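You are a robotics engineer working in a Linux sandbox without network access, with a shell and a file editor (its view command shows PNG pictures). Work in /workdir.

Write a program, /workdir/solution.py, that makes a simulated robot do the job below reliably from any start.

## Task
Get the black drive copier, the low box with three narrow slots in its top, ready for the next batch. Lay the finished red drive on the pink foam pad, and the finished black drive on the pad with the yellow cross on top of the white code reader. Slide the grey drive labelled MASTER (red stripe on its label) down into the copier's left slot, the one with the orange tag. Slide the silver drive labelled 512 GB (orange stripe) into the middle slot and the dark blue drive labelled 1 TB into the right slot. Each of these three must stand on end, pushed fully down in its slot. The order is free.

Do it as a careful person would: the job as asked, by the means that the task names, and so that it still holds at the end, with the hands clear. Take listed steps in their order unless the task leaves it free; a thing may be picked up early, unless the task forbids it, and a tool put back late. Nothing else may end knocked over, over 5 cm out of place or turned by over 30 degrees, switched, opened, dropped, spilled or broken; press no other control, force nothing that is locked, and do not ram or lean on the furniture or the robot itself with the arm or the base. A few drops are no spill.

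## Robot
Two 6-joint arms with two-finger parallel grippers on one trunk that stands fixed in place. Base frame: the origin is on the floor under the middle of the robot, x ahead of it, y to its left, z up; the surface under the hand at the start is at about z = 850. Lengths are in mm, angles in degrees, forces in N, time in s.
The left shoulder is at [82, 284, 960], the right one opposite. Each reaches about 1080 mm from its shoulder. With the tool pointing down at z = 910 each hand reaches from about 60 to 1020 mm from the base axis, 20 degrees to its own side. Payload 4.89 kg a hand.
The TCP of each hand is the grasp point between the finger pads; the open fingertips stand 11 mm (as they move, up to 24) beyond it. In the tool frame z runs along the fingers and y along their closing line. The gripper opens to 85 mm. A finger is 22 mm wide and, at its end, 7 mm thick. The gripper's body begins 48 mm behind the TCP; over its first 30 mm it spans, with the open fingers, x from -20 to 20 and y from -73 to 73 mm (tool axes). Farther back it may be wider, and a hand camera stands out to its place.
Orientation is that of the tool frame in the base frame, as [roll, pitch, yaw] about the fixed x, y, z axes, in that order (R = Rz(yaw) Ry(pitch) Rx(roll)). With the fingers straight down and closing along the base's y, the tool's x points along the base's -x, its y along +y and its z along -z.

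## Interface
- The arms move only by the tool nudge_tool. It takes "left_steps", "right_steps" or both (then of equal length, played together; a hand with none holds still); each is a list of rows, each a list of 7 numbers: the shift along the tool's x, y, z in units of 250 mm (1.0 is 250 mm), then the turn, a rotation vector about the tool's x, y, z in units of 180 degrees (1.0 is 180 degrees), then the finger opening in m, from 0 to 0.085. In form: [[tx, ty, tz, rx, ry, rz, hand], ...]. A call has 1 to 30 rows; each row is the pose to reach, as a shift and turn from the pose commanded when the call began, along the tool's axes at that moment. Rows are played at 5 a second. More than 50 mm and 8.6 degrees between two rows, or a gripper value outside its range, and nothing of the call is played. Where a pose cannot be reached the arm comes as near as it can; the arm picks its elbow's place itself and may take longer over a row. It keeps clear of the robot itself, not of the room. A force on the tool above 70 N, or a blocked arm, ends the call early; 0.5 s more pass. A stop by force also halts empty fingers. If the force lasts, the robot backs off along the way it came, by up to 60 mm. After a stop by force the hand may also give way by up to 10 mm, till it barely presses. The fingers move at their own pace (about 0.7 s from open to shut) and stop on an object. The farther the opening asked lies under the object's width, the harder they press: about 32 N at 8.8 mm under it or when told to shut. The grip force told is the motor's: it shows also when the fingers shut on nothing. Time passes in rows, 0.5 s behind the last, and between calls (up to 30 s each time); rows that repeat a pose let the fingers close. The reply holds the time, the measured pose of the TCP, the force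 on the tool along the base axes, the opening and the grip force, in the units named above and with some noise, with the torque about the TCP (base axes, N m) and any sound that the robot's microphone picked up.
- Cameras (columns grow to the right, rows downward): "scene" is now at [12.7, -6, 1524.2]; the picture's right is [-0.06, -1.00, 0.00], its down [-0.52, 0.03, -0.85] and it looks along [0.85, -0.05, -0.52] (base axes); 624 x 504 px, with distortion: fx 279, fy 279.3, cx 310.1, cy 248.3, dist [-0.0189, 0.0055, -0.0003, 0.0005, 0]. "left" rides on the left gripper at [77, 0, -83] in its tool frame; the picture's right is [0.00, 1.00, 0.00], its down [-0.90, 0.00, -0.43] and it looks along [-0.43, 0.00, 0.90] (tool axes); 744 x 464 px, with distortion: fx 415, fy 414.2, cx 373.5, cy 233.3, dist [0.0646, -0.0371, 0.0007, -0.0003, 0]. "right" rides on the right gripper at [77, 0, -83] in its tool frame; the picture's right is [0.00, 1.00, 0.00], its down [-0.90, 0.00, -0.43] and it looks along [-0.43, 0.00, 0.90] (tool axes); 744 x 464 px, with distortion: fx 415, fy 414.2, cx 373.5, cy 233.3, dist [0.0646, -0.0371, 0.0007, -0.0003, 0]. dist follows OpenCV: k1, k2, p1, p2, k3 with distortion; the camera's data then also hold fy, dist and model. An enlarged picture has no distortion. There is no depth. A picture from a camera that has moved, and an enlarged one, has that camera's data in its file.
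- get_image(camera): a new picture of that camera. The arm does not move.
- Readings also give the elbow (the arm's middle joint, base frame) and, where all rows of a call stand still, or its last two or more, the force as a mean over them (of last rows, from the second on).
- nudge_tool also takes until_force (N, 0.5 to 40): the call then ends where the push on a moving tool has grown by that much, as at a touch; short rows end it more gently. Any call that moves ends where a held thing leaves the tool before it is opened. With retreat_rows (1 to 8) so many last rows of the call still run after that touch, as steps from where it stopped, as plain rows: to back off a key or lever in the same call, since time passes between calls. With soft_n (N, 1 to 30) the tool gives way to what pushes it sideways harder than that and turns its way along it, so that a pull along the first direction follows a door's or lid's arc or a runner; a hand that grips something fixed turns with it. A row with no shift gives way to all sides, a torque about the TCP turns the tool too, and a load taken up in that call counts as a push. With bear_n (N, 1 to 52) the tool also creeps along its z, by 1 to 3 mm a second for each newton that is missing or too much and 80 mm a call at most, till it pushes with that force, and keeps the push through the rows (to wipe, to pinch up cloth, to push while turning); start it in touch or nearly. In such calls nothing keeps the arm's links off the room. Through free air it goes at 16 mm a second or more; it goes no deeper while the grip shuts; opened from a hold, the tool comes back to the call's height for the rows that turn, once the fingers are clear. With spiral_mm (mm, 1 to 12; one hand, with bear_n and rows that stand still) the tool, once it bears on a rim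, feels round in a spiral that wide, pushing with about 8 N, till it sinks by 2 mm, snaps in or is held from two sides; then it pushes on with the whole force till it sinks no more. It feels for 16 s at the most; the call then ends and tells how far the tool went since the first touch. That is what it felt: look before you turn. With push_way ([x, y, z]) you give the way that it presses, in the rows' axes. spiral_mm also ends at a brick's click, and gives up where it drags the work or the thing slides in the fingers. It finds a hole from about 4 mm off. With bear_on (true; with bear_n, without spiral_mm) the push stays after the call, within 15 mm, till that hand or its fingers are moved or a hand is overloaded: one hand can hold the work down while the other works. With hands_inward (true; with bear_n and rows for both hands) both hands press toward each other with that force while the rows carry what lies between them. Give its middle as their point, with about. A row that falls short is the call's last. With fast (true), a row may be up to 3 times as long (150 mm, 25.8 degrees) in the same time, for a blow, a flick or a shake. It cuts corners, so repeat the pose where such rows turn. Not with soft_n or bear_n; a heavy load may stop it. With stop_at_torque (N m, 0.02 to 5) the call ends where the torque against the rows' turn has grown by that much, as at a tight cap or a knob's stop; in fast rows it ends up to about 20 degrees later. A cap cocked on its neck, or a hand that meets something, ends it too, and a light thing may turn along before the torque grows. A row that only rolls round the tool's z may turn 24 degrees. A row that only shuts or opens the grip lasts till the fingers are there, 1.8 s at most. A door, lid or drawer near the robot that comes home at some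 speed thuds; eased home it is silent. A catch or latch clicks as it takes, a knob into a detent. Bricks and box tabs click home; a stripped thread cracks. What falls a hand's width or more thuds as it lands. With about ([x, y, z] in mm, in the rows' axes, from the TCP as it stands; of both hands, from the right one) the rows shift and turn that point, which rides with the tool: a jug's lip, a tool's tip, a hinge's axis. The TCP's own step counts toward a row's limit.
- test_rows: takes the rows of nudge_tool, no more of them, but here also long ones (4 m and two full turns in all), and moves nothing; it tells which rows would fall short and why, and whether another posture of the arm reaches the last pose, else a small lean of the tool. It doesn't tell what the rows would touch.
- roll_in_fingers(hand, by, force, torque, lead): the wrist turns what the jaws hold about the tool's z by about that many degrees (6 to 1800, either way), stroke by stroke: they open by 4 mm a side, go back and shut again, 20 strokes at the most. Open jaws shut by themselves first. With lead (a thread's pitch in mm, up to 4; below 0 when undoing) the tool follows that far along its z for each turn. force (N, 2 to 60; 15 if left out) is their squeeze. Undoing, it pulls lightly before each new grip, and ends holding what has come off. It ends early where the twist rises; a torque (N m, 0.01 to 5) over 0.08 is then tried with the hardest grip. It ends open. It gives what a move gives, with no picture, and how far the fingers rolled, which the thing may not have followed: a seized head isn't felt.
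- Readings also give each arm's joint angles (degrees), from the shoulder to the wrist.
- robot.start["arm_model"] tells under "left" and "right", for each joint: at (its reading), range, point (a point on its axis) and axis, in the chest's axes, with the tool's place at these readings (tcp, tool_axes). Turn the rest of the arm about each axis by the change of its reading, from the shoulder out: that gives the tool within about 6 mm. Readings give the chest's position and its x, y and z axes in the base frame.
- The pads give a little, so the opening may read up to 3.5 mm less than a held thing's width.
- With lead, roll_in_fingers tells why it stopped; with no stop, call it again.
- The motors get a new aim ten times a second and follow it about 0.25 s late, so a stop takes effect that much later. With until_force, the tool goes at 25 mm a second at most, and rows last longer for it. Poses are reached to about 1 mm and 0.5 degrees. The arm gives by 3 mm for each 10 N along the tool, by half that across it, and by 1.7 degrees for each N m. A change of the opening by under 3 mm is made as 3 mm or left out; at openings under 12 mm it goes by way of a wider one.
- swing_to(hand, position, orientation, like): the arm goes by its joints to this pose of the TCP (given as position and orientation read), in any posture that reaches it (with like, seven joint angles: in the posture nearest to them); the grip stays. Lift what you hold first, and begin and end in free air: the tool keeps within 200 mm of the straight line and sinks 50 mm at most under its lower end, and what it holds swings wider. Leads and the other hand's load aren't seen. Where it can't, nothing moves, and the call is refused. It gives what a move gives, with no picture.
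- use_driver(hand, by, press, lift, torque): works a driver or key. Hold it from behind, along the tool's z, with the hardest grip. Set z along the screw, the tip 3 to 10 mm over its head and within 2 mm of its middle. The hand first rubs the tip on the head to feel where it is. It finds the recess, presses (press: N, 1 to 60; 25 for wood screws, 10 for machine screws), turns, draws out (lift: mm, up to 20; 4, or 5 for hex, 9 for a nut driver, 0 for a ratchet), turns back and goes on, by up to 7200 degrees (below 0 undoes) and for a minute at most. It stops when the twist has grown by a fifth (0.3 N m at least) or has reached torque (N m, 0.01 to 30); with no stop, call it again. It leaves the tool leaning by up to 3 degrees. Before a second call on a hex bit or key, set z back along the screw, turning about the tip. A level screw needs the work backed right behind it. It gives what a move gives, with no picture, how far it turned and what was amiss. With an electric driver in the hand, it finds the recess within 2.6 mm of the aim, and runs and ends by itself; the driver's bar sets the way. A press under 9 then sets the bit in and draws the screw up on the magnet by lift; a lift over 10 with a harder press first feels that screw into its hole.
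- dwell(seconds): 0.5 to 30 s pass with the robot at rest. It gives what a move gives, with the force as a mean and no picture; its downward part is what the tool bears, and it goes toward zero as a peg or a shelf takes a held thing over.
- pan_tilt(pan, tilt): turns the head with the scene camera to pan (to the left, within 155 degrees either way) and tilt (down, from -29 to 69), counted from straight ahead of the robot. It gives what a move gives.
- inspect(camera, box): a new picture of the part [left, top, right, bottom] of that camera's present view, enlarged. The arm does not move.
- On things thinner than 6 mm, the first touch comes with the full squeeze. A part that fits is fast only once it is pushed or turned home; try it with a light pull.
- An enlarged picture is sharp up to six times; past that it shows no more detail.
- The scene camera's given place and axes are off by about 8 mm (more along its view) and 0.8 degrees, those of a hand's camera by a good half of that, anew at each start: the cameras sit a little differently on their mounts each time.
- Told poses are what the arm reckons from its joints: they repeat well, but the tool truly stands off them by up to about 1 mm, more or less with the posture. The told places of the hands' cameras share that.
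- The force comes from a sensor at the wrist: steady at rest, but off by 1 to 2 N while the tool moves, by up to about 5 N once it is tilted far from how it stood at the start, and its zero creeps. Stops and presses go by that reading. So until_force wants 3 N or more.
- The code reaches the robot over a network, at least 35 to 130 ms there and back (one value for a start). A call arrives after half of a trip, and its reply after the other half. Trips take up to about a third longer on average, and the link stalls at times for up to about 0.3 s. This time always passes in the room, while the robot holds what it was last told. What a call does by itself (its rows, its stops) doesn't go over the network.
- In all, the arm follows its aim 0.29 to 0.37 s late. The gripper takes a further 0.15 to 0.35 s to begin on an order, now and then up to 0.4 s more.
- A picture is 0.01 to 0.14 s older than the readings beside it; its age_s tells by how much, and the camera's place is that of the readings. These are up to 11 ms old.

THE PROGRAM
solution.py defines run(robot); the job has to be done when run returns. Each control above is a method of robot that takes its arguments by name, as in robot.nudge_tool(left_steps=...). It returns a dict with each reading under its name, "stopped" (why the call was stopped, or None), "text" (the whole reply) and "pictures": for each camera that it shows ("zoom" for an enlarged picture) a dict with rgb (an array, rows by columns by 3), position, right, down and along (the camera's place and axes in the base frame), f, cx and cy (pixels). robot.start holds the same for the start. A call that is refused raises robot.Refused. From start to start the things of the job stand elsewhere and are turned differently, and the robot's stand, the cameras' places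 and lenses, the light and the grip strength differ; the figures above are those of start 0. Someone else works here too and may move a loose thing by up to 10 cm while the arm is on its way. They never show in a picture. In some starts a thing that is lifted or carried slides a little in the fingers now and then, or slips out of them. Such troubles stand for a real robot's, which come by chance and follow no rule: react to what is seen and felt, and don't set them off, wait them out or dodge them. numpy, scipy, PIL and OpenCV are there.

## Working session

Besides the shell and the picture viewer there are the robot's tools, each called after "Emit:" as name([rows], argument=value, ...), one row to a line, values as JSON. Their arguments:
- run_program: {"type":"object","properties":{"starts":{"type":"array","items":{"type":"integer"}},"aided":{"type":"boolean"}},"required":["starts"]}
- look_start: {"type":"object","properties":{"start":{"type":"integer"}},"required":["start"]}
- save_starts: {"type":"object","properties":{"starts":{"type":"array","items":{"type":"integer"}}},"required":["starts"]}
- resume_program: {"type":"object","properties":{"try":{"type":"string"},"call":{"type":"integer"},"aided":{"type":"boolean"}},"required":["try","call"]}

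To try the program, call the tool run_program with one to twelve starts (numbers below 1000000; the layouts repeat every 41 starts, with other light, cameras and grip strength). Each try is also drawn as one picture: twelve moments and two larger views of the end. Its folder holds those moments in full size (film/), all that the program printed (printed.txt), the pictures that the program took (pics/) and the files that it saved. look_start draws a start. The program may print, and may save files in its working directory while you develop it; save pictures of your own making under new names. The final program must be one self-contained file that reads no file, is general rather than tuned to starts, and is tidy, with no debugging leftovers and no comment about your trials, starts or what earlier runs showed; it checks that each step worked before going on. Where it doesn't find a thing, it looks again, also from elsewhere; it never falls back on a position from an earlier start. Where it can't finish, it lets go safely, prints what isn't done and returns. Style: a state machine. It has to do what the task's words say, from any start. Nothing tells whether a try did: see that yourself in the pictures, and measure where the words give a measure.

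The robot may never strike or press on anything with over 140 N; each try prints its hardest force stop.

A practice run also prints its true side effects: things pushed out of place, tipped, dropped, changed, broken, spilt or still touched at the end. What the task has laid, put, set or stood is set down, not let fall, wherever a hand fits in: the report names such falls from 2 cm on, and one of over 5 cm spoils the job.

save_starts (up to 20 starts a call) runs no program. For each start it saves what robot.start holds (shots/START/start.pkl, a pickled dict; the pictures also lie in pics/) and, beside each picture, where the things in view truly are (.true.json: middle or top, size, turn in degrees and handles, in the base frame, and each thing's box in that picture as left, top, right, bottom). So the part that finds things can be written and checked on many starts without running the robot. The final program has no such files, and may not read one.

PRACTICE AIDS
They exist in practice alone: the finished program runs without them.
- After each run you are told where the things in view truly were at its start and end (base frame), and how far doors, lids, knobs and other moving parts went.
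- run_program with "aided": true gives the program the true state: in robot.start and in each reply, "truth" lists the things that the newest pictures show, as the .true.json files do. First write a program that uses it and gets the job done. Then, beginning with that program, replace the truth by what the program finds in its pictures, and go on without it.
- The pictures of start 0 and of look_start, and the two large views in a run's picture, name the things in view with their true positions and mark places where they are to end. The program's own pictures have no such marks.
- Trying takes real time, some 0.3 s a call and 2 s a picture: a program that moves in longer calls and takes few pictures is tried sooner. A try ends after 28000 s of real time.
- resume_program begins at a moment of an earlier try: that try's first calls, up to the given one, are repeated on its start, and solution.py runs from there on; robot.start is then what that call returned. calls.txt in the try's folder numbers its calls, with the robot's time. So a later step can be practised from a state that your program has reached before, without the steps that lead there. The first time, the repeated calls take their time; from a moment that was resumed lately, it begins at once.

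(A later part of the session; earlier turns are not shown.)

```bash
cd /workdir && cat src/c_arm.py
```

```text
# ---------------------------------------------------------------- arms

class Setback(Exception):
    """A step did not work out."""


# Keep-out boxes (x0, x1, y0, y1, z0, z1) about the middle slot's mouth and the yellow cross.
AROUND_COPIER = {
    "bench": (-540, 400, -700, 1200, -130, -80), "copier": (-92, 82, -182, 182, -80, 0),
    "controls": (-114, -90, -160, 52, -60, -20), "monitor": (180, 270, -400, 140, -80, 400),
    "cabinet": (-5, 340, 222, 640, -80, 420), "cabinet handle": (-42, -5, 575, 615, 70, 300),
    "valve": (-30, -5, 235, 345, -55, 15), "dispenser": (-115, -55, 210, 270, -80, 10),
    "fan": (130, 330, -620, -400, -80, 230), "instruments": (-250, 340, 700, 1200, -80, 200)}
AROUND_READER = {
    "reader": (-76, 98, -106, 106, -62, 0), "button": (-84, -76, -45, -18, -40, -12),
    "post": (72, 98, -96, -68, 0, 245), "boom": (-5, 98, -96, 5, 205, 250),
    "scanner": (-28, 28, -28, 28, 170, 240)}

# Balls (x, y, z, radius) that cover the hand above its fingers, in the tool frame.
HAND = np.array([(0, 52, -42, 21), (0, -52, -42, 21), (0, 50, -75, 23), (0, -50, -75, 23),
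                 (0, 18, -68, 24), (0, -18, -68, 24), (0, 0, -95, 32), (-43, 0, -103, 24),
                 (81, 0, -103, 21), (52, 0, -118, 12), (0, 0, -130, 44), (0, 0, -165, 42),
                 (0, 0, -200, 42), (0, 0, -240, 44), (0, 0, -265, 42)], float)
FINGER_WIDTH, FINGER_THICKNESS = 22.0, 7.0
WIDE_OPEN, RELEASE, SQUEEZE, SHUT = 85.0, 80.0, 58.0, 0.0
MOST_ROWS = 30
GIVE = 0.55    # how far the leaning hand yields to each newton
CAMERA_AT, LINE_OF_SIGHT = np.array([77.0, 0, -83]), np.array([-0.276, 0, 0.961])


def fingertip(opening):
    """How far the fingertips stand beyond the TCP."""
    return np.interp(opening, (SHUT, 40, 70, WIDE_OPEN), (23.7, 22.2, 16, 11))


def hand_at(heading, lean):
    """Fingers down with the camera toward `heading`; `lean` points them toward that side."""
    return turn("ZYX", [heading, -lean, 180])


def finger_marks(opening, margin):
    """Points over the ends of both fingers, in the tool frame."""
    xs = np.linspace(-1, 1, 5) * (FINGER_WIDTH / 2 + margin)
    ys = opening / 2 + np.linspace(0, FINGER_THICKNESS + margin, 4)
    return np.array(list(itertools.product(xs, np.r_[ys, -ys], [fingertip(opening)])))


def boxes_about(pose, boxes):
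    limits = np.reshape(list(boxes.values()), (-1, 3, 2))
    return [(pose @ shift(*box.mean(axis=1)), box[:, 1] - box[:, 0]) for box in limits]


class Room:
    """Obstacles, given as the poses and sizes of boxes."""

    def __init__(self, boxes):
        self.frames = inverse(np.array([pose for pose, _ in boxes]))
        self.halves = np.array([size for _, size in boxes])[:, None] / 2

    def clearance(self, points, radii=0.0):
        local = points @ self.frames[:, :3, :3].transpose(0, 2, 1) + self.frames[:, None, :3, 3]
        beyond = np.abs(local) - self.halves
        distance = norm(np.maximum(beyond, 0), axis=2) + np.minimum(beyond.max(axis=2), 0)
        return np.min(distance - radii)


class Arm:
    """One arm: what it can reach, the room that it takes up, and its moves."""

    def __init__(self, robot, hand):
        self.robot, self.hand, self.reply = robot, hand, robot.start
        self.opening = WIDE_OPEN
        self.mount = np.eye(4)
        model = robot.start["arm_model"][hand]
        points, lateral = np.array(model["point"]), np.array(model["axis"][1])
        flat = points - np.outer(points @ lateral, lateral)
        self.base = robot.start["chest position"] + points[0] @ robot.start["chest axes"]
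        self.offset = (points[5] - points[0]) @ lateral
        self.upper, self.fore = norm(flat[3] - flat[1]), norm(flat[4] - flat[3])
        self.neck = abs((points[6] - points[5]) @ model["axis"][5])
        self.length = abs((model["tcp"] - points[5]) @ model["axis"][6])
        self.rest = shift(380, 1.1 * self.base[1], BENCH_TOP + 350) @ hand_at(180, 0)

    @property
    def pose(self):
        return (shift(*self.reply[f"{self.hand}_position"])
                @ turn("xyz", self.reply[f"{self.hand}_orientation"]))

    @property
    def width(self):
        return self.reply[f"{self.hand}_grip_width"]

    @property
    def holds_drive(self):
        return self.opening == SQUEEZE and self.width > SQUEEZE + 2

    def bearing(self, tool):
        """The direction of the arm's plane, in radians."""
        x, y, _ = apply(tool, [0, 0, -self.length]) - self.base
        return np.arctan2(y, x) - np.arcsin(np.clip(self.offset / np.hypot(x, y), -1, 1))

    def clearance(self, tool, room):
        """How far hand and arm stay from the obstacles and from the limits of their reach."""
        bearing = self.bearing(tool)
        ahead = np.array([np.cos(bearing), np.sin(bearing), 0])
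        lateral = np.array([-ahead[1], ahead[0], 0])
        neck = np.cross(tool[:3, 2], lateral)
        neck /= norm(neck)
        knuckle = apply(tool, [0, 0, -self.length]) - self.neck * neck
        wrist = knuckle - self.offset * lateral
        reach = wrist - self.base
        span = norm(reach)
        along = (span ** 2 + self.upper ** 2 - self.fore ** 2) / (2 * span)
        rise = np.sqrt(max(self.upper ** 2 - along ** 2, 0))
        elbow = self.base + (along * reach + rise * np.cross(reach, lateral)) / span
        links = np.vstack([knuckle + np.outer([60, 20, -15], neck),
                           np.linspace(knuckle, wrist + 0.15 * (wrist - knuckle), 5),
                           np.linspace(wrist, elbow, 10)])
        twist_left = np.degrees(np.arccos(np.clip(tool[:3, 0] @ neck, -1, 1))) - 8
        return min(room.clearance(np.vstack([apply(tool, HAND[:, :3]), links]),
                                  np.r_[HAND[:, 3], np.full(len(links), 44.0)]),
                   1.5 * (self.upper + self.fore - 4 - span), reach @ ahead - 130, 2 * twist_left)

    def steps(self, begin, end, stride):
        """Poses that ease from one pose to another and keep the wrist off its end stop."""
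        def coordinates(tool):
            heading, roll, pitch = Rotation.from_matrix(
                (tool @ FLIPPED)[:3, :3]).as_euler("ZXY", degrees=True)
            bearing = np.degrees(self.bearing(tool))
            return np.r_[tool[:3, 3], bearing + (heading - bearing) % 360, roll, pitch]

        first = coordinates(begin)
        way = coordinates(end) - first
        count = int(max(norm(way[:3]) / stride, np.abs(way[3:]).sum() / 7.5)) + 1
        shares = np.r_[(np.arange(count) + 0.5) / count, 1.0]
        return [shift(*at[:3]) @ turn("ZXY", at[3:]) @ FLIPPED
                for at in first + np.outer(shares, way)]

    def play(self, poses, origin, **options):
        """Go through the poses from the one last commanded; return why it ended early, if so."""
        holding = self.holds_drive
        rows = [(to_vector(inverse(origin) @ pose) / np.repeat([250, 180], 3)).tolist()
                + [self.opening / 1000] for pose in poses]
        self.reply = self.robot.nudge_tool(**{f"{self.hand}_steps": rows}, **options)
        if holding and not self.holds_drive:
            raise Setback("the drive left the fingers")
        return self.reply["stopped"]

    def move(self, *waypoints, stride=20):
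        legs = itertools.pairwise([self.pose, *waypoints])
        poses = [pose for leg in legs for pose in self.steps(*leg, stride)]
        for part in np.array_split(poses, (len(poses) - 1) // MOST_ROWS + 1):
            stopped = self.play(part, self.pose)
            if stopped:
                raise Setback(stopped)

    def feel(self, target, force, stride=3):
        """Creep toward the target till something pushes back, and leave no push on it."""
        stride = max(stride, apart(self.pose, target)[0] / (MOST_ROWS - 2))
        touched = self.play(self.steps(self.pose, target, stride), self.pose, until_force=force)
        if not touched and not near(self.pose, target, 2, 2):
            self.play([self.pose], target)
        return bool(touched)

    def grip(self, opening):
        self.opening = opening
        self.play([self.pose], self.pose)

    def withdraw(self):
        """Go from the pose of the start back toward the trunk, then aside."""
        back = self.rest.copy()
        back[:2, 3] = back[0, 3] + 40, self.pose[1, 3]
        self.move(back, self.rest, stride=40)

    def back_off(self, room):
        """Draw the fingers away from what they were at."""
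        along, upward = self.pose @ shift(z=-45), shift(z=40) @ self.pose
        is_free = self.clearance(along, room) > min(self.clearance(upward, room), 10)
        self.move(along if is_free else upward)

    def travel(self, target, room, load=None):
        """Move by a clear route; `load` is a held drive's pose in the tool frame."""
        if load is None:
            tips = finger_marks(self.opening, 2)
        else:
            grid = itertools.product(np.linspace(-0.5, 0.5, 5), (-0.5, 0, 0.5), (-0.5, 0.5))
            tips = np.vstack([finger_marks(DRIVE[1], 2), apply(load, list(grid) * DRIVE)])

        def gap(tool):
            return min(self.clearance(tool, room), room.clearance(apply(tool, tips)))

        def ways_out(tool):
            back = -tool[:3, 2] * (120, 120, 0)
            home = (self.base - tool[:3, 3]) * (0.15, 0.15, 0)
            return [shift(*aside) @ shift(z=up) @ tool for aside in (np.zeros(3), back, home)
                    for up in (0, 35, 90, 160) if up or norm(aside) > 20]

        @functools.cache
        def is_clear(first, second):
            return all(gap(tool) > needed for tool in self.steps(nodes[first], nodes[second], 15))

        def length(route):
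            return sum(norm(nodes[a][:3, 3] - nodes[b][:3, 3]) + 30
                       for a, b in itertools.pairwise(route))

        needed = min(gap(self.pose) - 2, gap(target) - 2, 12)
        hub = shift(480, self.base[1] / 4, BENCH_TOP + 200) @ hand_at(180, 0)
        exits, entries = ways_out(self.pose), ways_out(target)
        nodes = [self.pose, target, hub, *exits, *entries]
        stops = [None, *range(3, 3 + len(exits))], [None, 2], [None, *range(-len(entries), 0)]
        routes = [[0, *filter(None, between), 1] for between in itertools.product(*stops)]
        for route in sorted(routes, key=length):
            if all(is_clear(*leg) for leg in itertools.pairwise(route)):
                return self.move(*(nodes[k] for k in route[1:]), stride=40 if load is None else 25)
        raise Setback("there is no clear way for the arm")

    def viewpoint(self, point, room, distance=190, heading=180, lean=15):
        """A clear pose from which the camera sees the point, as near as may be to the one asked."""
        options = itertools.product((0, -25, 25, -50, 50, -90, 90), (0, -15, -30, -45), (0, 60))
        for swing, tilt, farther in sorted(options, key=lambda option: np.abs(option).sum()):
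            tool = (shift(*point) @ hand_at(heading + swing, max(lean + tilt, -45))
                    @ shift(*-(CAMERA_AT + (distance + farther) * LINE_OF_SIGHT)))
            if min(self.clearance(tool, room),
                   room.clearance(apply(tool, finger_marks(WIDE_OPEN, 0)))) > 30:
                return tool
        raise Setback("the camera cannot be brought there")

    def fingertips_on(self, point, room, depth=0.0):
        """The most upright clear pose with the lowest edge of the shut fingers on the point."""
        for heading, lean in itertools.product((180, 135, 225, 90, 270), (0, -15, -30, -40)):
            edge = shift(-np.sign(lean) * FINGER_WIDTH / 2, 0, fingertip(SHUT))
            tool = shift(*point) @ hand_at(heading, lean) @ inverse(edge)
            if min(self.clearance(shift(z=up) @ tool, room) for up in (-depth, 20)) > 8:
                return tool
        raise Setback("the fingertips cannot be brought there")

    def look(self):
        return View(self.robot.get_image(camera=self.hand)["pictures"][self.hand], self.mount)


def grasp_on_drive(heading, lean, along):
    """The tool in a lying drive's frame, the gripping fingers just above its underside."""
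    drop = (fingertip(DRIVE[1]) * np.cos(np.radians(lean))
            + FINGER_WIDTH / 2 * abs(np.sin(np.radians(lean))))
    return turn("z", heading) @ shift(along, 0, drop + 0.4 - DRIVE[2] / 2) @ hand_at(0, lean)
```

```bash
cd /workdir && sed -n 1,330p src/d_job.py
```

```text
# ---------------------------------------------------------------- the bench

SEATED = shift(z=DRIVE[0] / 2 - SLOT_DEPTH) @ UPRIGHT    # from the slot's mouth
SEAT = {name: shift(y=offset) @ SEATED for name, offset in SLOT_OFFSET.items()}
LEFT_SLOT = shift(y=SLOT_OFFSET["master"])
HOME = {"red": "foam", "black": "reader", **dict.fromkeys(SEAT, "copier")}
ON_PAD = {"red": shift(0, 0, (FOAM[2] + DRIVE[2]) / 2), "black": shift(-5, 0, DRIVE[2] / 2)}
PAD_LIMITS = {"red": (62, 45), "black": (58, 74)}
TOPS = BENCH_TOP, COPIER_TOP, READER_TOP


class Bench(dict):
    """The poses of the things, by name, as they were last seen."""

    def __init__(self):
        super().__init__()
        self.pressed_home = set()

    def room(self, *without):
        boxes = boxes_about(self["copier"], AROUND_COPIER)
        boxes += boxes_about(self["reader"], AROUND_READER)
        sizes = {"foam": FOAM, **dict.fromkeys(DRIVES, DRIVE)}
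        return Room(boxes + [(pose, sizes[name]) for name, pose in self.items()
                             if name in sizes and name not in without])

    def depth(self, name):
        """How deep a drive stands in its own slot; 0 if it is elsewhere."""
        if name not in SEAT:
            return 0.0
        pose = inverse(self["copier"] @ shift(y=SLOT_OFFSET[name])) @ self[name]
        is_over = abs(pose[0, 3]) < 12 and abs(pose[1, 3]) < 10 and pose[2, 0] < -0.985
        return max(DRIVE[0] / 2 - pose[2, 3], 0.0) if is_over else 0.0

    def is_done(self, name):
        if name not in self or HOME[name] not in self:
            return False
        if name in SEAT:
            return name in self.pressed_home and self.depth(name) > SLOT_DEPTH - 3.5
        pose = inverse(self[HOME[name]] @ ON_PAD[name]) @ self[name]
        return (np.all(np.abs(corners(pose, DRIVE)[:, :2]) < PAD_LIMITS[name])
                and abs(pose[2, 3]) < 5 and tilt_of(pose) < 8)

    def is_blocked(self, name):
        """Whether another drive covers this one's slot."""
        if name not in SEAT:
            return False
        above = [(0, SLOT_OFFSET[name] + y, DRIVE[2] / 2) for y in (-35, 0, 35)]
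        return self.room(name).clearance(apply(self["copier"], above)) < 0

    def note(self, view, name, seen):
        """Take a sighting's pose, levelled if the drive is seen to lie on a hard top."""
        self[name] = seen.pose
        for top in TOPS:
            level = levelled(seen.pose, top + DRIVE[2] / 2)
            if near(seen.pose, level, min(1 + 8 * view.pixel_size(level), 8), 3.5):
                level[:3, 3] = view.on_level(view.project([seen.pose[:3, 3]]), level[2, 3])[0]
                self[name] = refine(view, seen.pattern, level, LEVEL).pose

    def locate(self, view, name, reach=130, least_merit=1.55):
        """Look for a drive near its last pose and note where it is now."""
        last = self[name]
        if name in SEAT and near(last, self["copier"] @ SEAT[name], 30, 15):
            seen = find_label(view, name, self["copier"] @ SEAT[name], 40, 10, IN_SLOT,
                              LABEL_IN_SLOT)
        elif tilt_of(last) > 120:
            pose = find_back(view, name, last[:3, 3], reach)
            self[name] = last if pose is None else pose
            return pose is not None
        else:
            seen = find_label(view, name, last, reach)
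        if not seen or seen.merit < least_merit:
            return False
        self.note(view, name, seen)
        return True

    def pick_out(self, view, name, point, reach):
        """Look for a drive that may lie, lean or stand any way, and note where it is."""
        if name in SEAT:
            self[name] = self["copier"] @ SEAT[name]
            if self.locate(view, name) and self.depth(name):
                return True
            del self[name]
        seen = find_tilted_label(view, name, point, reach)
        if seen:
            self.note(view, name, seen)
            return True
        for top in TOPS:
            below = view.on_level(view.project([point]), top + DRIVE[2] / 2)[0]
            pose = find_back(view, name, below, reach)
            if pose is not None and abs(self.room(name).clearance(pose[None, :3, 3]) - 5) < 3:
                self[name] = pose
                return True
        self.pop(name, None)
        return False

    def free_places(self, name, attitude):
        """Places on the bare front of the bench, in the copier's frame, with their cost."""
        height = BENCH_TOP - COPIER_TOP + corners(attitude, DRIVE)[:, 2].max()
        others = [pose[:2, 3] for other, pose in self.items() if other != name]
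        places = []
        for x, y in itertools.product((-330, -370, -410), range(-200, 241, 40)):
            spot = apply(self["copier"], [x, y, 0])[:2]
            if norm(others - spot, axis=1).min() > 135:
                places.append((shift(x, y, height) @ attitude, norm(self[name][:2, 3] - spot) / 30))
        return places


# ---------------------------------------------------------------- planning

class State(Enum):
    SURVEY = auto()
    CHOOSE = auto()
    EXAMINE = auto()
    GRASP = auto()
    LAY = auto()
    INSERT = auto()
    PRESS = auto()
    DRAG = auto()
    RECOVER = auto()
    LET_GO = auto()
    SEARCH = auto()
    CHECK = auto()
    END = auto()


@dataclass
class Plan:
    """How to take a drive (`grasp`, in its frame) and where it goes (`place`, in the anchor's)."""
    grasp: np.ndarray
    opening: float
    anchor: str
    place: np.ndarray
    then: State


def grasps(headings, leans, alongs, side=np.eye(4)):
    """Grasps across a drive's width, each with its cost: upright and central is best."""
    return [(side @ grasp_on_drive(heading, lean, along), (abs(lean) + abs(along)) / 4)
            for heading, lean, along in itertools.product(headings, leans, alongs)]


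class Planner:
    """Chooses the grasp and the next place for one drive."""

    def __init__(self, bench, name, view, arm, failed):
        self.bench, self.name, self.view, self.arm, self.failed = bench, name, view, arm, failed
        self.pose, self.room = bench[name], bench.room(name)

    def plan(self):
        """Straight to the goal if the drive lies well for that, else to a better place first."""
        side, attitude = np.eye(4), turn("z", 180)
        anchor, then, lies_well = HOME[self.name], State.LAY, True
        if tilt_of(self.pose) > 120:
            side = attitude = FLIPPED
            choices = grasps([180], [-45], [20], side)
            anchor, goals = "copier", self.bench.free_places(self.name, UPRIGHT)
        elif self.name in FINISHED:
            choices = grasps((0, 180), (20, 0, -20, -30, -35, -40, -45), (0, 10, 20, -10, -20))
            angles = (0, 180) if self.name == "red" else (90, 270, 100, 280, 110, 290, 0, 180)
            goals = [(ON_PAD[self.name] @ turn("z", angle), rank // 2)
                     for rank, angle in enumerate(angles)]
        else:
            choices, goals = grasps([0], [45], [-20]), [(SEAT[self.name], 0)]
            then, lies_well = State.INSERT, self.pose[1, 1] < -np.cos(np.radians(50))
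        direct = self.best(choices, anchor, goals, then) if lies_well else None
        return direct or self.best(
            grasps((0, 180), (0, 20, -20, 45, -45), (0, 15, -15, 30, -30, 42, -42), side),
            "copier", self.stopovers(attitude, choices, anchor, goals), State.LAY)

    def space(self, tool, rise):
        return min(self.arm.clearance(shift(z=up) @ tool, self.room) for up in (0, rise))

    def stopovers(self, attitude, choices, anchor, goals):
        """Free places from which the drive can be taken on to a goal, with their cost."""
        onward = [one for one, _ in choices
                  if any(self.space(self.bench[anchor] @ goal @ one, 15) > 5 for goal, _ in goals)]
        return [(place, cost) for place, cost in self.bench.free_places(self.name, attitude)
                if any(self.space(self.bench["copier"] @ place @ one, 35) > 14 for one in onward)]

    def finger_room(self, centred):
        """Cost, grasp and opening with which the fingers come down most freely, or None."""
        on_mat = corners(self.pose, DRIVE)[:, 2].max() < BENCH_TOP + DRIVE[2] + 3
        options = []
        for opening, aside, cost in ((81, 0, 0), (76, 0, 3), (77, 1.5, 5), (77, -1.5, 5)):
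            grasp = centred @ shift(y=aside)
            marks = apply(self.pose @ grasp, finger_marks(opening, 1.5))
            if self.room.clearance(marks) > 0:
                marks[:, 2] = BENCH_TOP
                covered = 1 - mat_share(self.view, marks) if on_mat else 0
                options.append((cost + 40 * covered, grasp, opening))
        return min(options, key=lambda option: option[0], default=None)

    def best(self, choices, anchor, places, then):
        best, most = None, -np.inf
        for centred, awkwardness in choices:
            tool = self.pose @ centred
            fingers = self.finger_room(centred) if tilt_of(tool) > 122 else None
            if fingers is None:
                continue
            tightness, grasp, opening = fingers
            failures = sum(near(tool, other, 8, 10) for other in self.failed)
            space = self.space(tool, 35)
            merit = min(space, 20) - awkwardness - tightness - 30 * failures
            for place, cost in places:
                if space < 5 or merit - cost + 20 <= most:
                    continue
                spare = self.space(self.bench[anchor] @ place @ grasp, 15)
                if spare > 5 and merit - cost + min(spare, 20) > most:
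                    most = merit - cost + min(spare, 20)
                    best = Plan(grasp, opening, anchor, place, then)
        return best


# ---------------------------------------------------------------- the job

GAZES = (0, 44), (20, 40), (-20, 40)
WORK_AREA = (680, 0, BENCH_TOP), (440, 1000, 0)    # middle and size of what the arm can reach
TRIES_PER_DRIVE = 14
MOST_SETBACKS = 30


class Job:
    """The state machine. Each state is a method that returns the next state."""

    def __init__(self, robot):
        self.robot = robot
        self.head = Head(robot)
        self.arm = Arm(robot, "left")
        self.bench = Bench()
        self.tries = dict.fromkeys(DRIVES, 0)
        self.failed_grasps = []
        self.name = None    # the drive being dealt with
        self.plan = None
        self.load = None    # its pose in the tool frame, from the grip to the release
        self.detours = 0    # setbacks since that grip

    def run(self):
        handlers = {State.SURVEY: self.survey, State.CHOOSE: self.choose,
                    State.EXAMINE: self.examine, State.GRASP: self.grasp, State.LAY: self.lay,
                    State.INSERT: self.insert, State.PRESS: self.press, State.DRAG: self.drag,
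                    State.RECOVER: self.recover, State.LET_GO: self.let_go,
                    State.SEARCH: self.search, State.CHECK: self.check}
        state, setbacks = State.SURVEY, 0
        while state is not State.END:
            try:
                state = handlers[state]()
            except (Setback, self.robot.Refused) as setback:
                print(f"{state.name} ({self.name or 'bench'}): {setback}")
                setbacks += 1
                if setbacks >= MOST_SETBACKS:
                    self.tries = dict.fromkeys(DRIVES, TRIES_PER_DRIVE)
                is_hopeless = state is State.SURVEY or setbacks > MOST_SETBACKS + 3
                state = State.END if is_hopeless else State.RECOVER
        undone = [name for name in DRIVES if not self.bench.is_done(name)]
        print(f"Not in place: {', '.join(undone)}" if undone else "All five drives are in place.")

    # -- steps that several states share

    def pending(self):
        return [name for name in DRIVES if self.tries[name] < TRIES_PER_DRIVE
                and not self.bench.is_done(name) and not self.bench.is_blocked(name)]

    def park(self):
        self.arm.opening = WIDE_OPEN
        if not near(self.arm.pose, self.arm.rest, 10, 5):
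            self.arm.travel(self.arm.rest, self.bench.room())

    def look_at(self, point, **how):
        room = self.bench.room()
        tool = self.arm.viewpoint(point, room, **how)
        self.arm.opening = WIDE_OPEN
        self.arm.travel(tool, room)
        return self.arm.look()

    def look_at_drive(self):
        pose = self.bench[self.name]
        if 25 < tilt_of(pose) < 120:
            return self.look_at(pose[:3, 3], lean=15 - tilt_of(pose) / 2,
                                heading=np.degrees(np.arctan2(pose[1, 2], pose[0, 2])))
        return self.look_at(pose[:3, 3])

    def calibrate(self, point):
        """Learn how the hand's camera sits on its mount by seeing things from several sides."""
        top = apply(self.bench["copier"], [-20, 30, 0])
        seen = []
        for at, distance, heading, lean in ((point, 270, 135, 10), (point, 270, 230, 10),
                                            (point, 170, 180, 15), (top, 260, 200, -15),
                                            (top, 200, 160, -25)):
            view = self.look_at(at, distance=distance, heading=heading, lean=lean)
            found = [(name, find_label(view, name, self.bench[name], 60, 10))
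                     for name in DRIVES if name in self.bench]
            found.append(("tag", find(view, TAGGED_SLOT, self.bench["copier"] @ LEFT_SLOT,
                                      60, 10, LOOSE)))
            seen += [(name, one) for name, one in found if one and one.support > 0.8
                     and view.shows(apply(one.pose, one.pattern.points)).all()]
        places = {}
        for name, one in sorted(seen, key=lambda item: item[1].merit):
            levels = [levelled(one.pose, height + one.pattern.height) for height in TOPS[:2]]
            places.update({name: level for level in levels if near(one.pose, level, 11, 4)})
        seen = [(name, one) for name, one in seen
                if name in places and near(one.pose, places[name], 20, 5)]
        if len(seen) < len(places) + 1:
            raise Setback("too little was seen to calibrate the camera")
        self.arm.mount, places = adjust((5, 5, 6, 0.6, 0.6, 0.6), seen, places, RESTING)
        return places

    def find_landmark(self, wide, pattern, height):
        """A close view from the head, and the sighting in it, of a mark on a level top."""
        middle = shift(*WORK_AREA[0][:2], height)
        for _, guess in matches(wide, pattern, middle, 560, range(-20, 21, 10), 2)[:3]:
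            view = self.head.look(guess[:3, 3], (220, 300, 0))
            seen = find(view, pattern, guess, 30, 10, LOOSE)
            if seen:
                return view, seen
        return None, None

    def locate_in_hand(self, view):
        """Measure how the drive sits in the fingers; it may have slid or swung about them."""
        pivot = shift(z=fingertip(DRIVE[1]))
        for swing in (0, 12, -12, 25, -25):
            guess = self.arm.pose @ pivot @ turn("y", swing) @ inverse(pivot) @ self.load
            seen = find(view, LABEL[self.name], guess, 30, 10, HELD)
            if seen and seen.support > (0.68 if view.facing(seen.pose) > 0.3 else 0.85):
                self.load = inverse(self.arm.pose) @ seen.pose
                return True
        return False

    def tool_for(self, goal, up):
        """The tool pose that holds the drive so far above its goal."""
        tool = goal @ inverse(self.load)
```

```bash
cd /workdir && sed -n 330,640p src/d_job.py
```

```text
        tool = goal @ inverse(self.load)
        if self.arm.clearance(tool, self.bench.room(self.name)) < -3:
            raise Setback("there is no room for the hand at the goal")
        return shift(z=up) @ tool

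    def carry(self, goal, up):
        self.arm.travel(self.tool_for(goal, up), self.bench.room(self.name), self.load)

    def lift(self):
        """Raise the held drive off what it rests on, or out of a slot."""
        sunk = -self.bench.room(self.name).clearance(corners(self.arm.pose @ self.load, DRIVE))
        self.arm.move(shift(z=18 + max(sunk, -17)) @ self.arm.pose, stride=8)
        self.locate_in_hand(self.arm.look())

    def release(self):
        """Let go of the drive; return whether it is then seen where it was put."""
        self.bench[self.name], self.load = self.arm.pose @ self.load, None
        self.arm.grip(RELEASE)
        self.arm.back_off(self.bench.room(self.name))
        return (self.bench.locate(self.arm.look(), self.name, 40)
                or self.bench.locate(self.look_at_drive(), self.name, 40))

    def track_foam(self):
        """Look at the foam pad past the held drive till it is seen where it was expected."""
        for aside, up in ((75, 50), (-75, 60), (110, 130), (75, 50)):
            last = self.bench["foam"]
            self.carry(last @ shift(0, aside, up) @ self.plan.place, 0)
            view = self.arm.look()
            self.locate_in_hand(view)
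            found = find_foam(view, last)
            if found is not None:
                self.bench["foam"] = found
                if near(last, found, 8, 6):
                    return
        del self.bench["foam"]
        raise Setback("the foam pad is not where it was")

    def line_up(self):
        """Hang the drive over its slot by sight; return its seat as seen from there."""
        slot = self.bench["copier"] @ shift(y=SLOT_OFFSET[self.name])
        for _ in range(4):
            view = self.arm.look()
            if not self.locate_in_hand(view):
                raise Setback("the drive is not seen in the fingers")
            seen = find(view, SLOT, slot, 6, 0)
            if seen and seen.support > 0.75 and abs(seen.pose[2, 3] - COPIER_TOP) < 1.5:
                slot = levelled(seen.pose, seen.pose[2, 3])
            seat = slot @ SEATED
            above = self.tool_for(seat, SLOT_DEPTH + 14)
            if near(self.arm.pose, above, 4, 2):
                break
            self.arm.move(above)
        return seat

    def touch(self, point, depth=0.0):
        """Set the shut fingers down on a point of the drive."""
        tool = self.arm.fingertips_on(point, self.bench.room(self.name), depth)
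        self.arm.opening = SHUT
        self.arm.travel(shift(z=20) @ tool, self.bench.room())
        if not self.arm.feel(shift(z=-12) @ tool, 5):
            raise Setback("the fingertips missed the drive")

    def search_views(self, hint):
        """Yield a view, and the point and reach to search in it, from one side after another."""
        tiles = apply(self.bench["copier"], [(u, v, -50) for u in (-280, 0)
                                             for v in (80, -200, 360, -480)])
        self.park()
        for point in [hint, *tiles]:
            yield self.head.look(point, (380, 440, 60)), point, 190
        for point in [hint, *tiles[[0, 1, 4, 5]]]:
            for heading in (180, 100, 260):
                try:
                    self.arm.viewpoint(point, self.bench.room(), 330, heading, 0)
                except Setback:
                    continue
                yield self.look_at(point, distance=330, heading=heading, lean=0), point, 190

    # -- states

    def survey(self):
        """Clear the head's view, find the things, and calibrate the cameras on them."""
        self.arm.withdraw()
        Arm(self.robot, "right").withdraw()
        for gaze in GAZES:
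            self.head.turn_to(*gaze)
            wide = self.head.look(*WORK_AREA)
            _, tag = self.find_landmark(wide, TAGGED_SLOT, COPIER_TOP)
            reader_view, cross = self.find_landmark(wide, CROSS, READER_TOP)
            if tag and cross:
                break
        else:
            raise Setback("the copier or the reader was not found")
        bench = self.bench
        bench["copier"] = levelled(tag.pose, COPIER_TOP) @ inverse(LEFT_SLOT)
        bench["reader"] = levelled(cross.pose, READER_TOP)
        middle = apply(bench["copier"], [-150, 90, -50])
        view = self.head.look(middle, (380, 560, 0))
        seen = {"tag": tag}
        for name in DRIVES:
            top = COPIER_TOP if name in FINISHED else BENCH_TOP
            one = find_label(view, name, shift(*middle[:2], top + DRIVE[2] / 2), 320)
            if one:
                seen[name], bench[name] = one, one.pose
        loose = [bench[name][:3, 3] for name in SEAT if name in bench]
        places = self.calibrate(np.mean(loose or [middle], axis=0))
        self.head.mount, _ = adjust((10, 10, 14, 1, 1, 1),
                                    [item for item in seen.items() if item[0] in places], places)
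        for name, one in seen.items():
            places.setdefault(name, one.told @ self.head.mount @ inverse(one.told) @ one.pose)
        bench["copier"] = levelled(places.pop("tag"), COPIER_TOP) @ inverse(LEFT_SLOT)
        bench.update(places)
        spot = reader_view.project([cross.pose[:3, 3]])
        for earlier in (view, reader_view):
            earlier.pose = earlier.told @ self.head.mount
        bench["reader"] = (shift(*reader_view.on_level(spot, READER_TOP)[0])
                           @ turn("z", yaw_of(cross.pose)))
        foam = find_foam(view)
        if foam is not None:
            bench["foam"] = foam
        return State.CHOOSE

    def choose(self):
        """Take up the first drive that is not yet in place."""
        if not self.pending():
            return State.CHECK
        self.name = self.pending()[0]
        self.tries[self.name] += 1
        is_known = self.name in self.bench and HOME[self.name] in self.bench
        return State.EXAMINE if is_known else State.SEARCH

    def examine(self):
        """Look at the drive from close by and decide what to do with it."""
        bench, name, before = self.bench, self.name, self.bench[self.name]
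        view = self.look_at_drive()
        if not bench.locate(view, name) and not bench.pick_out(view, name, before[:3, 3], 60):
            bench[name] = before
            return State.SEARCH
        for other in self.pending():
            if other != name and other in bench and view.shows(corners(bench[other], DRIVE)).all():
                bench.locate(view, other)
        if bench.is_done(name) or apart(before, bench[name])[0] > 40:
            return State.CHOOSE
        if bench.depth(name) > 3:
            return State.PRESS
        self.plan = Planner(bench, name, view, self.arm, self.failed_grasps).plan()
        return State.GRASP if self.plan else State.DRAG

    def grasp(self):
        """See that the drive is still there, grip it and lift it."""
        arm, bench, name, plan = self.arm, self.bench, self.name, self.plan
        planned = bench[name]
        arm.opening = plan.opening
        arm.travel(shift(z=35) @ planned @ plan.grasp, bench.room())
        if tilt_of(planned) < 120 and not (bench.locate(arm.look(), name, least_merit=0)
                                           and near(planned, bench[name], 6, 6)):
            self.failed_grasps.append(planned @ plan.grasp)
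            return State.CHOOSE
        tool = bench[name] @ plan.grasp
        arm.move(shift(z=28) @ tool)
        arm.feel(tool, 6, stride=5)
        if arm.pose[2, 3] < tool[2, 3] + 2.5:
            arm.grip(SQUEEZE)
        if not arm.holds_drive or abs(arm.width - DRIVE[1]) > 4:
            self.failed_grasps.append(tool)
            arm.grip(plan.opening)
            raise Setback("the fingers did not get the drive")
        self.load = inverse(arm.pose) @ bench[name]
        self.load[1, 3] = 0
        self.detours = 0
        self.lift()
        return plan.then

    def lay(self):
        """Lower the drive onto its place till it touches, and let go."""
        arm, plan = self.arm, self.plan
        if plan.anchor == "foam":
            self.track_foam()
        goal = self.bench[plan.anchor] @ plan.place
        self.carry(goal, 18)
        if self.locate_in_hand(arm.look()):
            arm.move(self.tool_for(goal, 8))
        touched = arm.feel(self.tool_for(goal, -10), 5)
        if not touched or abs((arm.pose @ self.load)[2, 3] - goal[2, 3]) > 10:
            raise Setback("the drive did not come to rest where it should")
        return State.CHOOSE if self.release() else State.SEARCH

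    def insert(self):
        """Find the slot's mouth with the drive's end, then slide the drive down."""
        arm, bench, name = self.arm, self.bench, self.name
        self.carry(bench["copier"] @ SEAT[name], SLOT_DEPTH + 25)
        for ahead, left, force in ((0, 0, 12), (0, 0, 18), (1.8, 0, 12), (-1.8, 0, 12),
                                   (0, 2, 12), (0, -2, 12)):
            seat = shift(ahead, left) @ self.line_up()
            arm.move(self.tool_for(seat, SLOT_DEPTH + 5))
            arm.feel(self.tool_for(seat, SLOT_DEPTH - 7 - GIVE * force), force, stride=2)
            is_seen = self.locate_in_hand(arm.look())
            if is_seen and (arm.pose @ self.load)[2, 3] < seat[2, 3] + SLOT_DEPTH - 3.5:
                break
            arm.move(shift(z=22) @ arm.pose, stride=8)
        else:
            raise Setback("the drive does not enter its slot")
        arm.feel(self.tool_for(seat, -8), 22)
        if not self.release():
            return State.SEARCH
        return State.PRESS if bench.depth(name) > 3 else State.CHOOSE

    def press(self):
        """Push a drive that stands in its slot all the way down with the shut fingers."""
        arm, bench, name = self.arm, self.bench, self.name
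        end = [-DRIVE[0] / 2, 0, 0]
        top, seated = apply(bench[name], end), apply(bench["copier"] @ SEAT[name], end)
        self.touch(top, top[2] - seated[2])
        if arm.feel(shift(*(seated - top) * (0.5, 0.5, 1)) @ shift(z=-30) @ arm.pose, 35):
            bench.pressed_home.add(name)
        arm.move(shift(z=25) @ arm.pose)
        return State.CHOOSE if bench.locate(self.look_at_drive(), name) else State.SEARCH

    def drag(self):
        """Draw a drive that leaves no room for a grip toward the open bench, by its top."""
        arm, pose, room = self.arm, self.bench[self.name], self.bench.room(self.name)
        middle = pose[:3, 3]
        body = corners(pose, DRIVE * (1, 1, 0))
        for heading in (180, 140, 220, 90, 270, 0):
            way = (self.bench["copier"] @ turn("z", heading))[:3, 0] * 30
            is_clear = min(room.clearance(body + share * way) for share in (0.3, 0.6, 1)) > -2
            is_borne = room.clearance(middle[None] + 1.4 * way) < room.clearance(middle[None]) + 15
            if is_clear and is_borne:
                break
        else:
            raise Setback("there is no room to take or shift the drive")
        self.touch(middle + np.sign(pose[2, 2]) * pose[:3, 2] * DRIVE[2] / 2)
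        bearing = shift(z=-4) @ arm.pose
        arm.move(bearing, shift(*way) @ bearing, stride=5)
        self.bench[self.name] = shift(*way) @ pose
        arm.move(shift(z=30) @ arm.pose)
        return State.CHOOSE

    def recover(self):
        """After a setback: take a held drive to the bench, or get the empty hand clear."""
        arm, bench, name = self.arm, self.bench, self.name
        room = bench.room(name)
        if self.load is None or not arm.holds_drive:
            is_lost = self.load is not None
            if is_lost:
                bench[name], self.load = arm.pose @ self.load, None
            if arm.opening == SQUEEZE:
                arm.grip(WIDE_OPEN)
            if not near(arm.pose, arm.rest, 10, 5):
                arm.back_off(room)
            return State.SEARCH if is_lost else State.CHOOSE
        self.detours += 1
        if self.detours > 3:
            return State.LET_GO
        self.lift()
        grasp = inverse(self.load)
        places = [option for heading in (180, 0, 90, 270) for side in (np.eye(4), FLIPPED)
                  for option in bench.free_places(name, turn("z", heading) @ side)]
        for place, _ in sorted(places, key=lambda option: option[1]):
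            if (not near(place, self.plan.place, 60, 180)
                    and arm.clearance(bench["copier"] @ place @ grasp, room) > 10):
                self.plan = Plan(grasp, RELEASE, "copier", place, State.LAY)
                return State.LAY
        return State.LET_GO

    def let_go(self):
        """Lower the held drive till it rests on something, and open the fingers."""
        arm = self.arm
        height = corners(arm.pose @ self.load, DRIVE)[:, 2].min() - BENCH_TOP
        arm.feel(shift(z=-height - 15) @ arm.pose, 4)
        return State.CHOOSE if self.release() else State.SEARCH

    def search(self):
        """Look for the drive, or its pad, near its last place and then all over the bench."""
        bench, name = self.bench, self.name
        hint = bench.get(name, bench["copier"])[:3, 3].copy()
        hint[2] = min(hint[2], COPIER_TOP - 20)
        for view, point, reach in self.search_views(hint):
            if HOME[name] not in bench:
                foam = find_foam(view)
                if foam is not None:
                    bench["foam"] = foam
                    return State.CHOOSE
            elif bench.pick_out(view, name, point, reach):
                spot = bench[name][:3, 3]
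                is_parked = near(self.arm.pose, self.arm.rest, 10, 5)
                closer = self.head.look(spot, (180, 180, 60)) if is_parked else view
                if bench.pick_out(closer, name, spot, 30):
                    return State.CHOOSE
        self.tries[name] = TRIES_PER_DRIVE
        return State.CHOOSE

    def check(self):
        """With the hands clear, see that each drive is still where it was put."""
        bench = self.bench
        self.park()
        for name in filter(bench.is_done, DRIVES):
            measured = bench[name]
            view = self.head.look(measured[:3, 3], (240, 280, 60))
            if bench.locate(view, name) and view.offset(measured, bench[name]) < 8:
                bench[name] = measured
            else:
                del bench[name]
            foam = find_foam(view, bench["foam"]) if name == "red" else None
            if foam is not None and not near(foam, bench["foam"], 10, 10):
                bench["foam"] = foam
        return State.CHOOSE if self.pending() else State.END


def run(robot):
    Job(robot).run()
```

```bash
cd /workdir && ls dev runs | head -150; cat dev/tail.py; cat dev/fault3.py; cat dev/lib.py; cat dev/st.py
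```

```text
dev:
after.sh
base.py
build.sh
cal0.py
cam.py
exp1.py
exp2.py
exp3.py
exp4.py
fault.py
fault2.py
fault3.py
lib.py
merits.py
mkset.py
mock.py
mont.py
mounts.pkl
pics.py
rel.py
set.pkl
st.py
summ.py
t_cal.py
t_mock.py
t_reach.py
t_set.py
t_shots.py
t_skew.py
tail.py
x0.npy

runs:
003_start0
004_start0
005_start0
006_start0
007_start0
008_start0
009_start0
010_start0
011_start0
012_start0
013_start0
014_start1
014_start2
014_start21
014_start3
014_start9
015_start1
015_start17
015_start4
015_start5
015_start6
015_start9
016_start0
016_start12
016_start15
017_start10
017_start11
017_start13
017_start14
017_start16
017_start21
017_start7
017_start8
018_start101
018_start143
018_start186
018_start228
018_start270
018_start312
018_start354
018_start396
018_start412
018_start454
018_start501
018_start59
019_start11
019_start16
019_start2
019_start20
019_start3
019_start7
020_start1025
020_start1029
020_start1033
020_start1036
020_start1038
020_start1039
020_start1046
020_start1051


# ======== development logging
import time as _t, sys as _sys
np.set_printoptions(precision=1, suppress=True, linewidth=200)
class _Proxy:
    def __init__(s, r):
        s._r = r; s.start = r.start; s.Refused = r.Refused; s.truth = []; s.n = 0; s.time = 0; s._keep(r.start)
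    def _keep(s, r):
        t = r.get('truth')
        if t and r.get('pictures'): s.truth = t['things'] if isinstance(t, dict) else t
    def __getattr__(s, k):
        f = getattr(s._r, k)
        def g(**kw):
            r = f(**kw); s.n += 1; s._keep(r); s.time = r.get('time_s', s.time)
            if k == 'nudge_tool':
                h = 'left' if 'left_steps' in kw else 'right'
                extra = [l for l in r['text'].split('\n') if not l.startswith(('left', 'right', 'chest', 'head', 'time', 'stops so far'))]
                print(f" #{s.n} t{s.time} {h[0]} n{len(kw[h+'_steps'])} {r[h+'_position']} {r[h+'_orientation']} F{r[h+'_contact_force']} g{r[h+'_grip_width']}/{r[h+'_grip_force']}", {a: b for a, b in kw.items() if 'steps' not in a} or '', ' | '.join(extra).replace('the force on the tool changed by as much as was asked; the commanded pose now lies on the row\'s line, as far along as the tool got', 'touch'))
            else: print(f" #{s.n} {k} {kw}")
            return r
        return g
def _err(pose, kind='solid-state drive'):
    T = [t for t in _P.truth if t['name'] == kind]
    if not T: return ''
    t = min(T, key=lambda t: norm(np.array(t.get('centre', t.get('top')))[:2] - pose[:2, 3]))
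    c = np.array(t.get('centre', t.get('top')))
    return f"err {pose[:3,3]-c} tyaw {t.get('yaw')} ttilt {t.get('tilt')}"
def _fmt(p): return f"{p[:3,3]} yaw {yaw_of(p):.1f} tilt {np.degrees(np.arccos(np.clip(p[2,2],-1,1))):.1f}"
_fl, _f, _ff, _adj = find_label, find, find_foam, adjust
def find_label(view, name, *a, **k):
    s = _fl(view, name, *a, **k)
    print('    label', name, 'None' if s is None else f"{_fmt(s.pose)} like {s.likeness:.2f} sup {s.support:.2f} {_err(s.pose)}")
    return s
def find(view, pattern, *a, **k):
    s = _f(view, pattern, *a, **k)
    n = {id(SLOT): 'slot', id(TAGGED_SLOT): 'tag', id(CROSS): 'cross'}.get(id(pattern), 'other')
    print('    find', n, 'None' if s is None else f"{_fmt(s.pose)} like {s.likeness:.2f} sup {s.support:.2f} {_err(s.pose, 'code reader pad' if n=='cross' else 'solid-state drive' if n=='other' else 'drive copier source slot')}")
    return s
def find_foam(*a, **k):
    p = _ff(*a, **k); print('    foam', None if p is None else _fmt(p) + ' ' + _err(p, 'antistatic foam pad')); return p
_fb = find_back
def find_back(*a, **k):
    p = _fb(*a, **k); print('    back', None if p is None else _fmt(p) + ' ' + _err(p)); return p
def adjust(*a):
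    t = _t.time(); r = _adj(*a); print('    adjust', to_vector(r[0]).round(2).tolist(), 'secs', round(_t.time() - t, 1), {n: _err(p)[:22] for n, p in r[1].items() if n!='tag'}); return r
def _wrap(n):
    f = getattr(Job, n)
    def g(s, *a, **k):
        print('STATE:', n, s.name, 't', _P.time); t = _t.process_time()
        r = f(s, *a, **k)
        if n == 'examine' and r is State.GRASP: print('    plan', to_vector(s.plan.grasp @ turn('x', 180)), s.plan.opening, s.plan.anchor, _fmt(s.plan.place), 'cpu', round(_t.process_time() - t, 1))
        if n == 'survey': print('    bench', {k: _fmt(p) for k, p in s.bench.items()})
        return r
    setattr(Job, n, g)
for _n in [s.name.lower() for s in State if s is not State.END]: _wrap(_n)
_lih = Job.locate_in_hand
def _lih2(s, *a, **k):
    b = s.load.copy(); r = _lih(s, *a, **k); print('    inhand change', to_vector(inverse(b) @ s.load)); return r
Job.locate_in_hand = _lih2
def run(robot):
    global _P
    _P = _Proxy(robot)
    import io, contextlib, traceback
    with open('log.txt', 'w') as f, contextlib.redirect_stdout(f):
        try: Job(_P).run()
        except Exception: traceback.print_exc(file=f)
    print(''.join(l for l in open('log.txt') if not l.startswith((' #', '    ', 'STATE')))[-900:])


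# ======== development fault injection: let go at a random point of each long carry
_carry, _play = Job.carry, Arm.play
_armed = []
def _carry2(s, goal, up):
    final = s.plan.anchor != 'copier' or s.plan.then is State.INSERT
    if final and s.name not in _done: _armed.append(s.name)
    try: return _carry(s, goal, up)
    finally: _armed.clear()
def _play2(s, poses, origin, **o):
    if not _armed or len(poses) < 8: return _play(s, poses, origin, **o)
    _done.add(_armed[0]); n = len(poses); k = int(_rng.uniform(0.2, 0.97) * n)
    print('FAULT', _armed[0], k, 'of', n)
    rows = [(to_vector(inverse(origin) @ p) / np.repeat([250, 180], 3)).tolist() + [(s.opening if i < k - 2 else 76) / 1000] for i, p in enumerate(poses[:k + 2])]
    s.reply = s.robot.nudge_tool(left_steps=rows)
    s.reply = s.robot.nudge_tool(left_steps=[[0, 0, 0, 0, 0, 0, 0.058]])
    if not s.holds_drive: raise Setback('the drive left the fingers')
    raise Setback('regripped')
Job.carry, Arm.play = _carry2, _play2
_run = run
def run(robot):
    global _rng, _done
    _rng = np.random.default_rng(round(robot.start['pictures']['scene']['f'] * 10)); _done = set()
    _run(robot)
import sys,os,json,pickle,time,glob
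exec(''.join(open('/workdir/src/'+f).read() for f in('a_geometry.py','b_vision.py','c_arm.py','d_job.py')))
np.set_printoptions(precision=2,suppress=True,linewidth=200)
def load(f,mount=np.zeros(6)):
    f=f.replace('.png','')
    d=json.load(open(f+'.json')); d['rgb']=cv2.imread(f+'.png')[...,::-1]
    return View(d,from_vector(np.array(mount,float)))
import sys,re
for d in sys.argv[1:]:
    L=open(d+'/log.txt').read().split('\n'); out=[]; cur=None
    for l in L:
        if l.startswith('STATE:'):
            _,s,n,_,t=l.split()
            if s=='choose': continue
            if n!=cur: out.append(f'\n  {n}@{t}:'); cur=n
            out.append({'examine':'e','grasp':'g','lay':'L','insert':'I'}.get(s,s.upper()))
        elif l and not l.startswith(' '): out.append('<'+l[:70]+'>')
        elif 'inhand change' in l:
            v=[abs(float(x)) for x in re.findall(r'-?\d+\.\d*(?:e[-+]\d+)?',l)]
            if max(v)>3: out.append('~%.0fmm%.0f°'%(max(v[:3]),max(v[3:])))
        elif l.startswith('    plan right'): out.append('RIGHT')
    print(d,' '.join(out))
```

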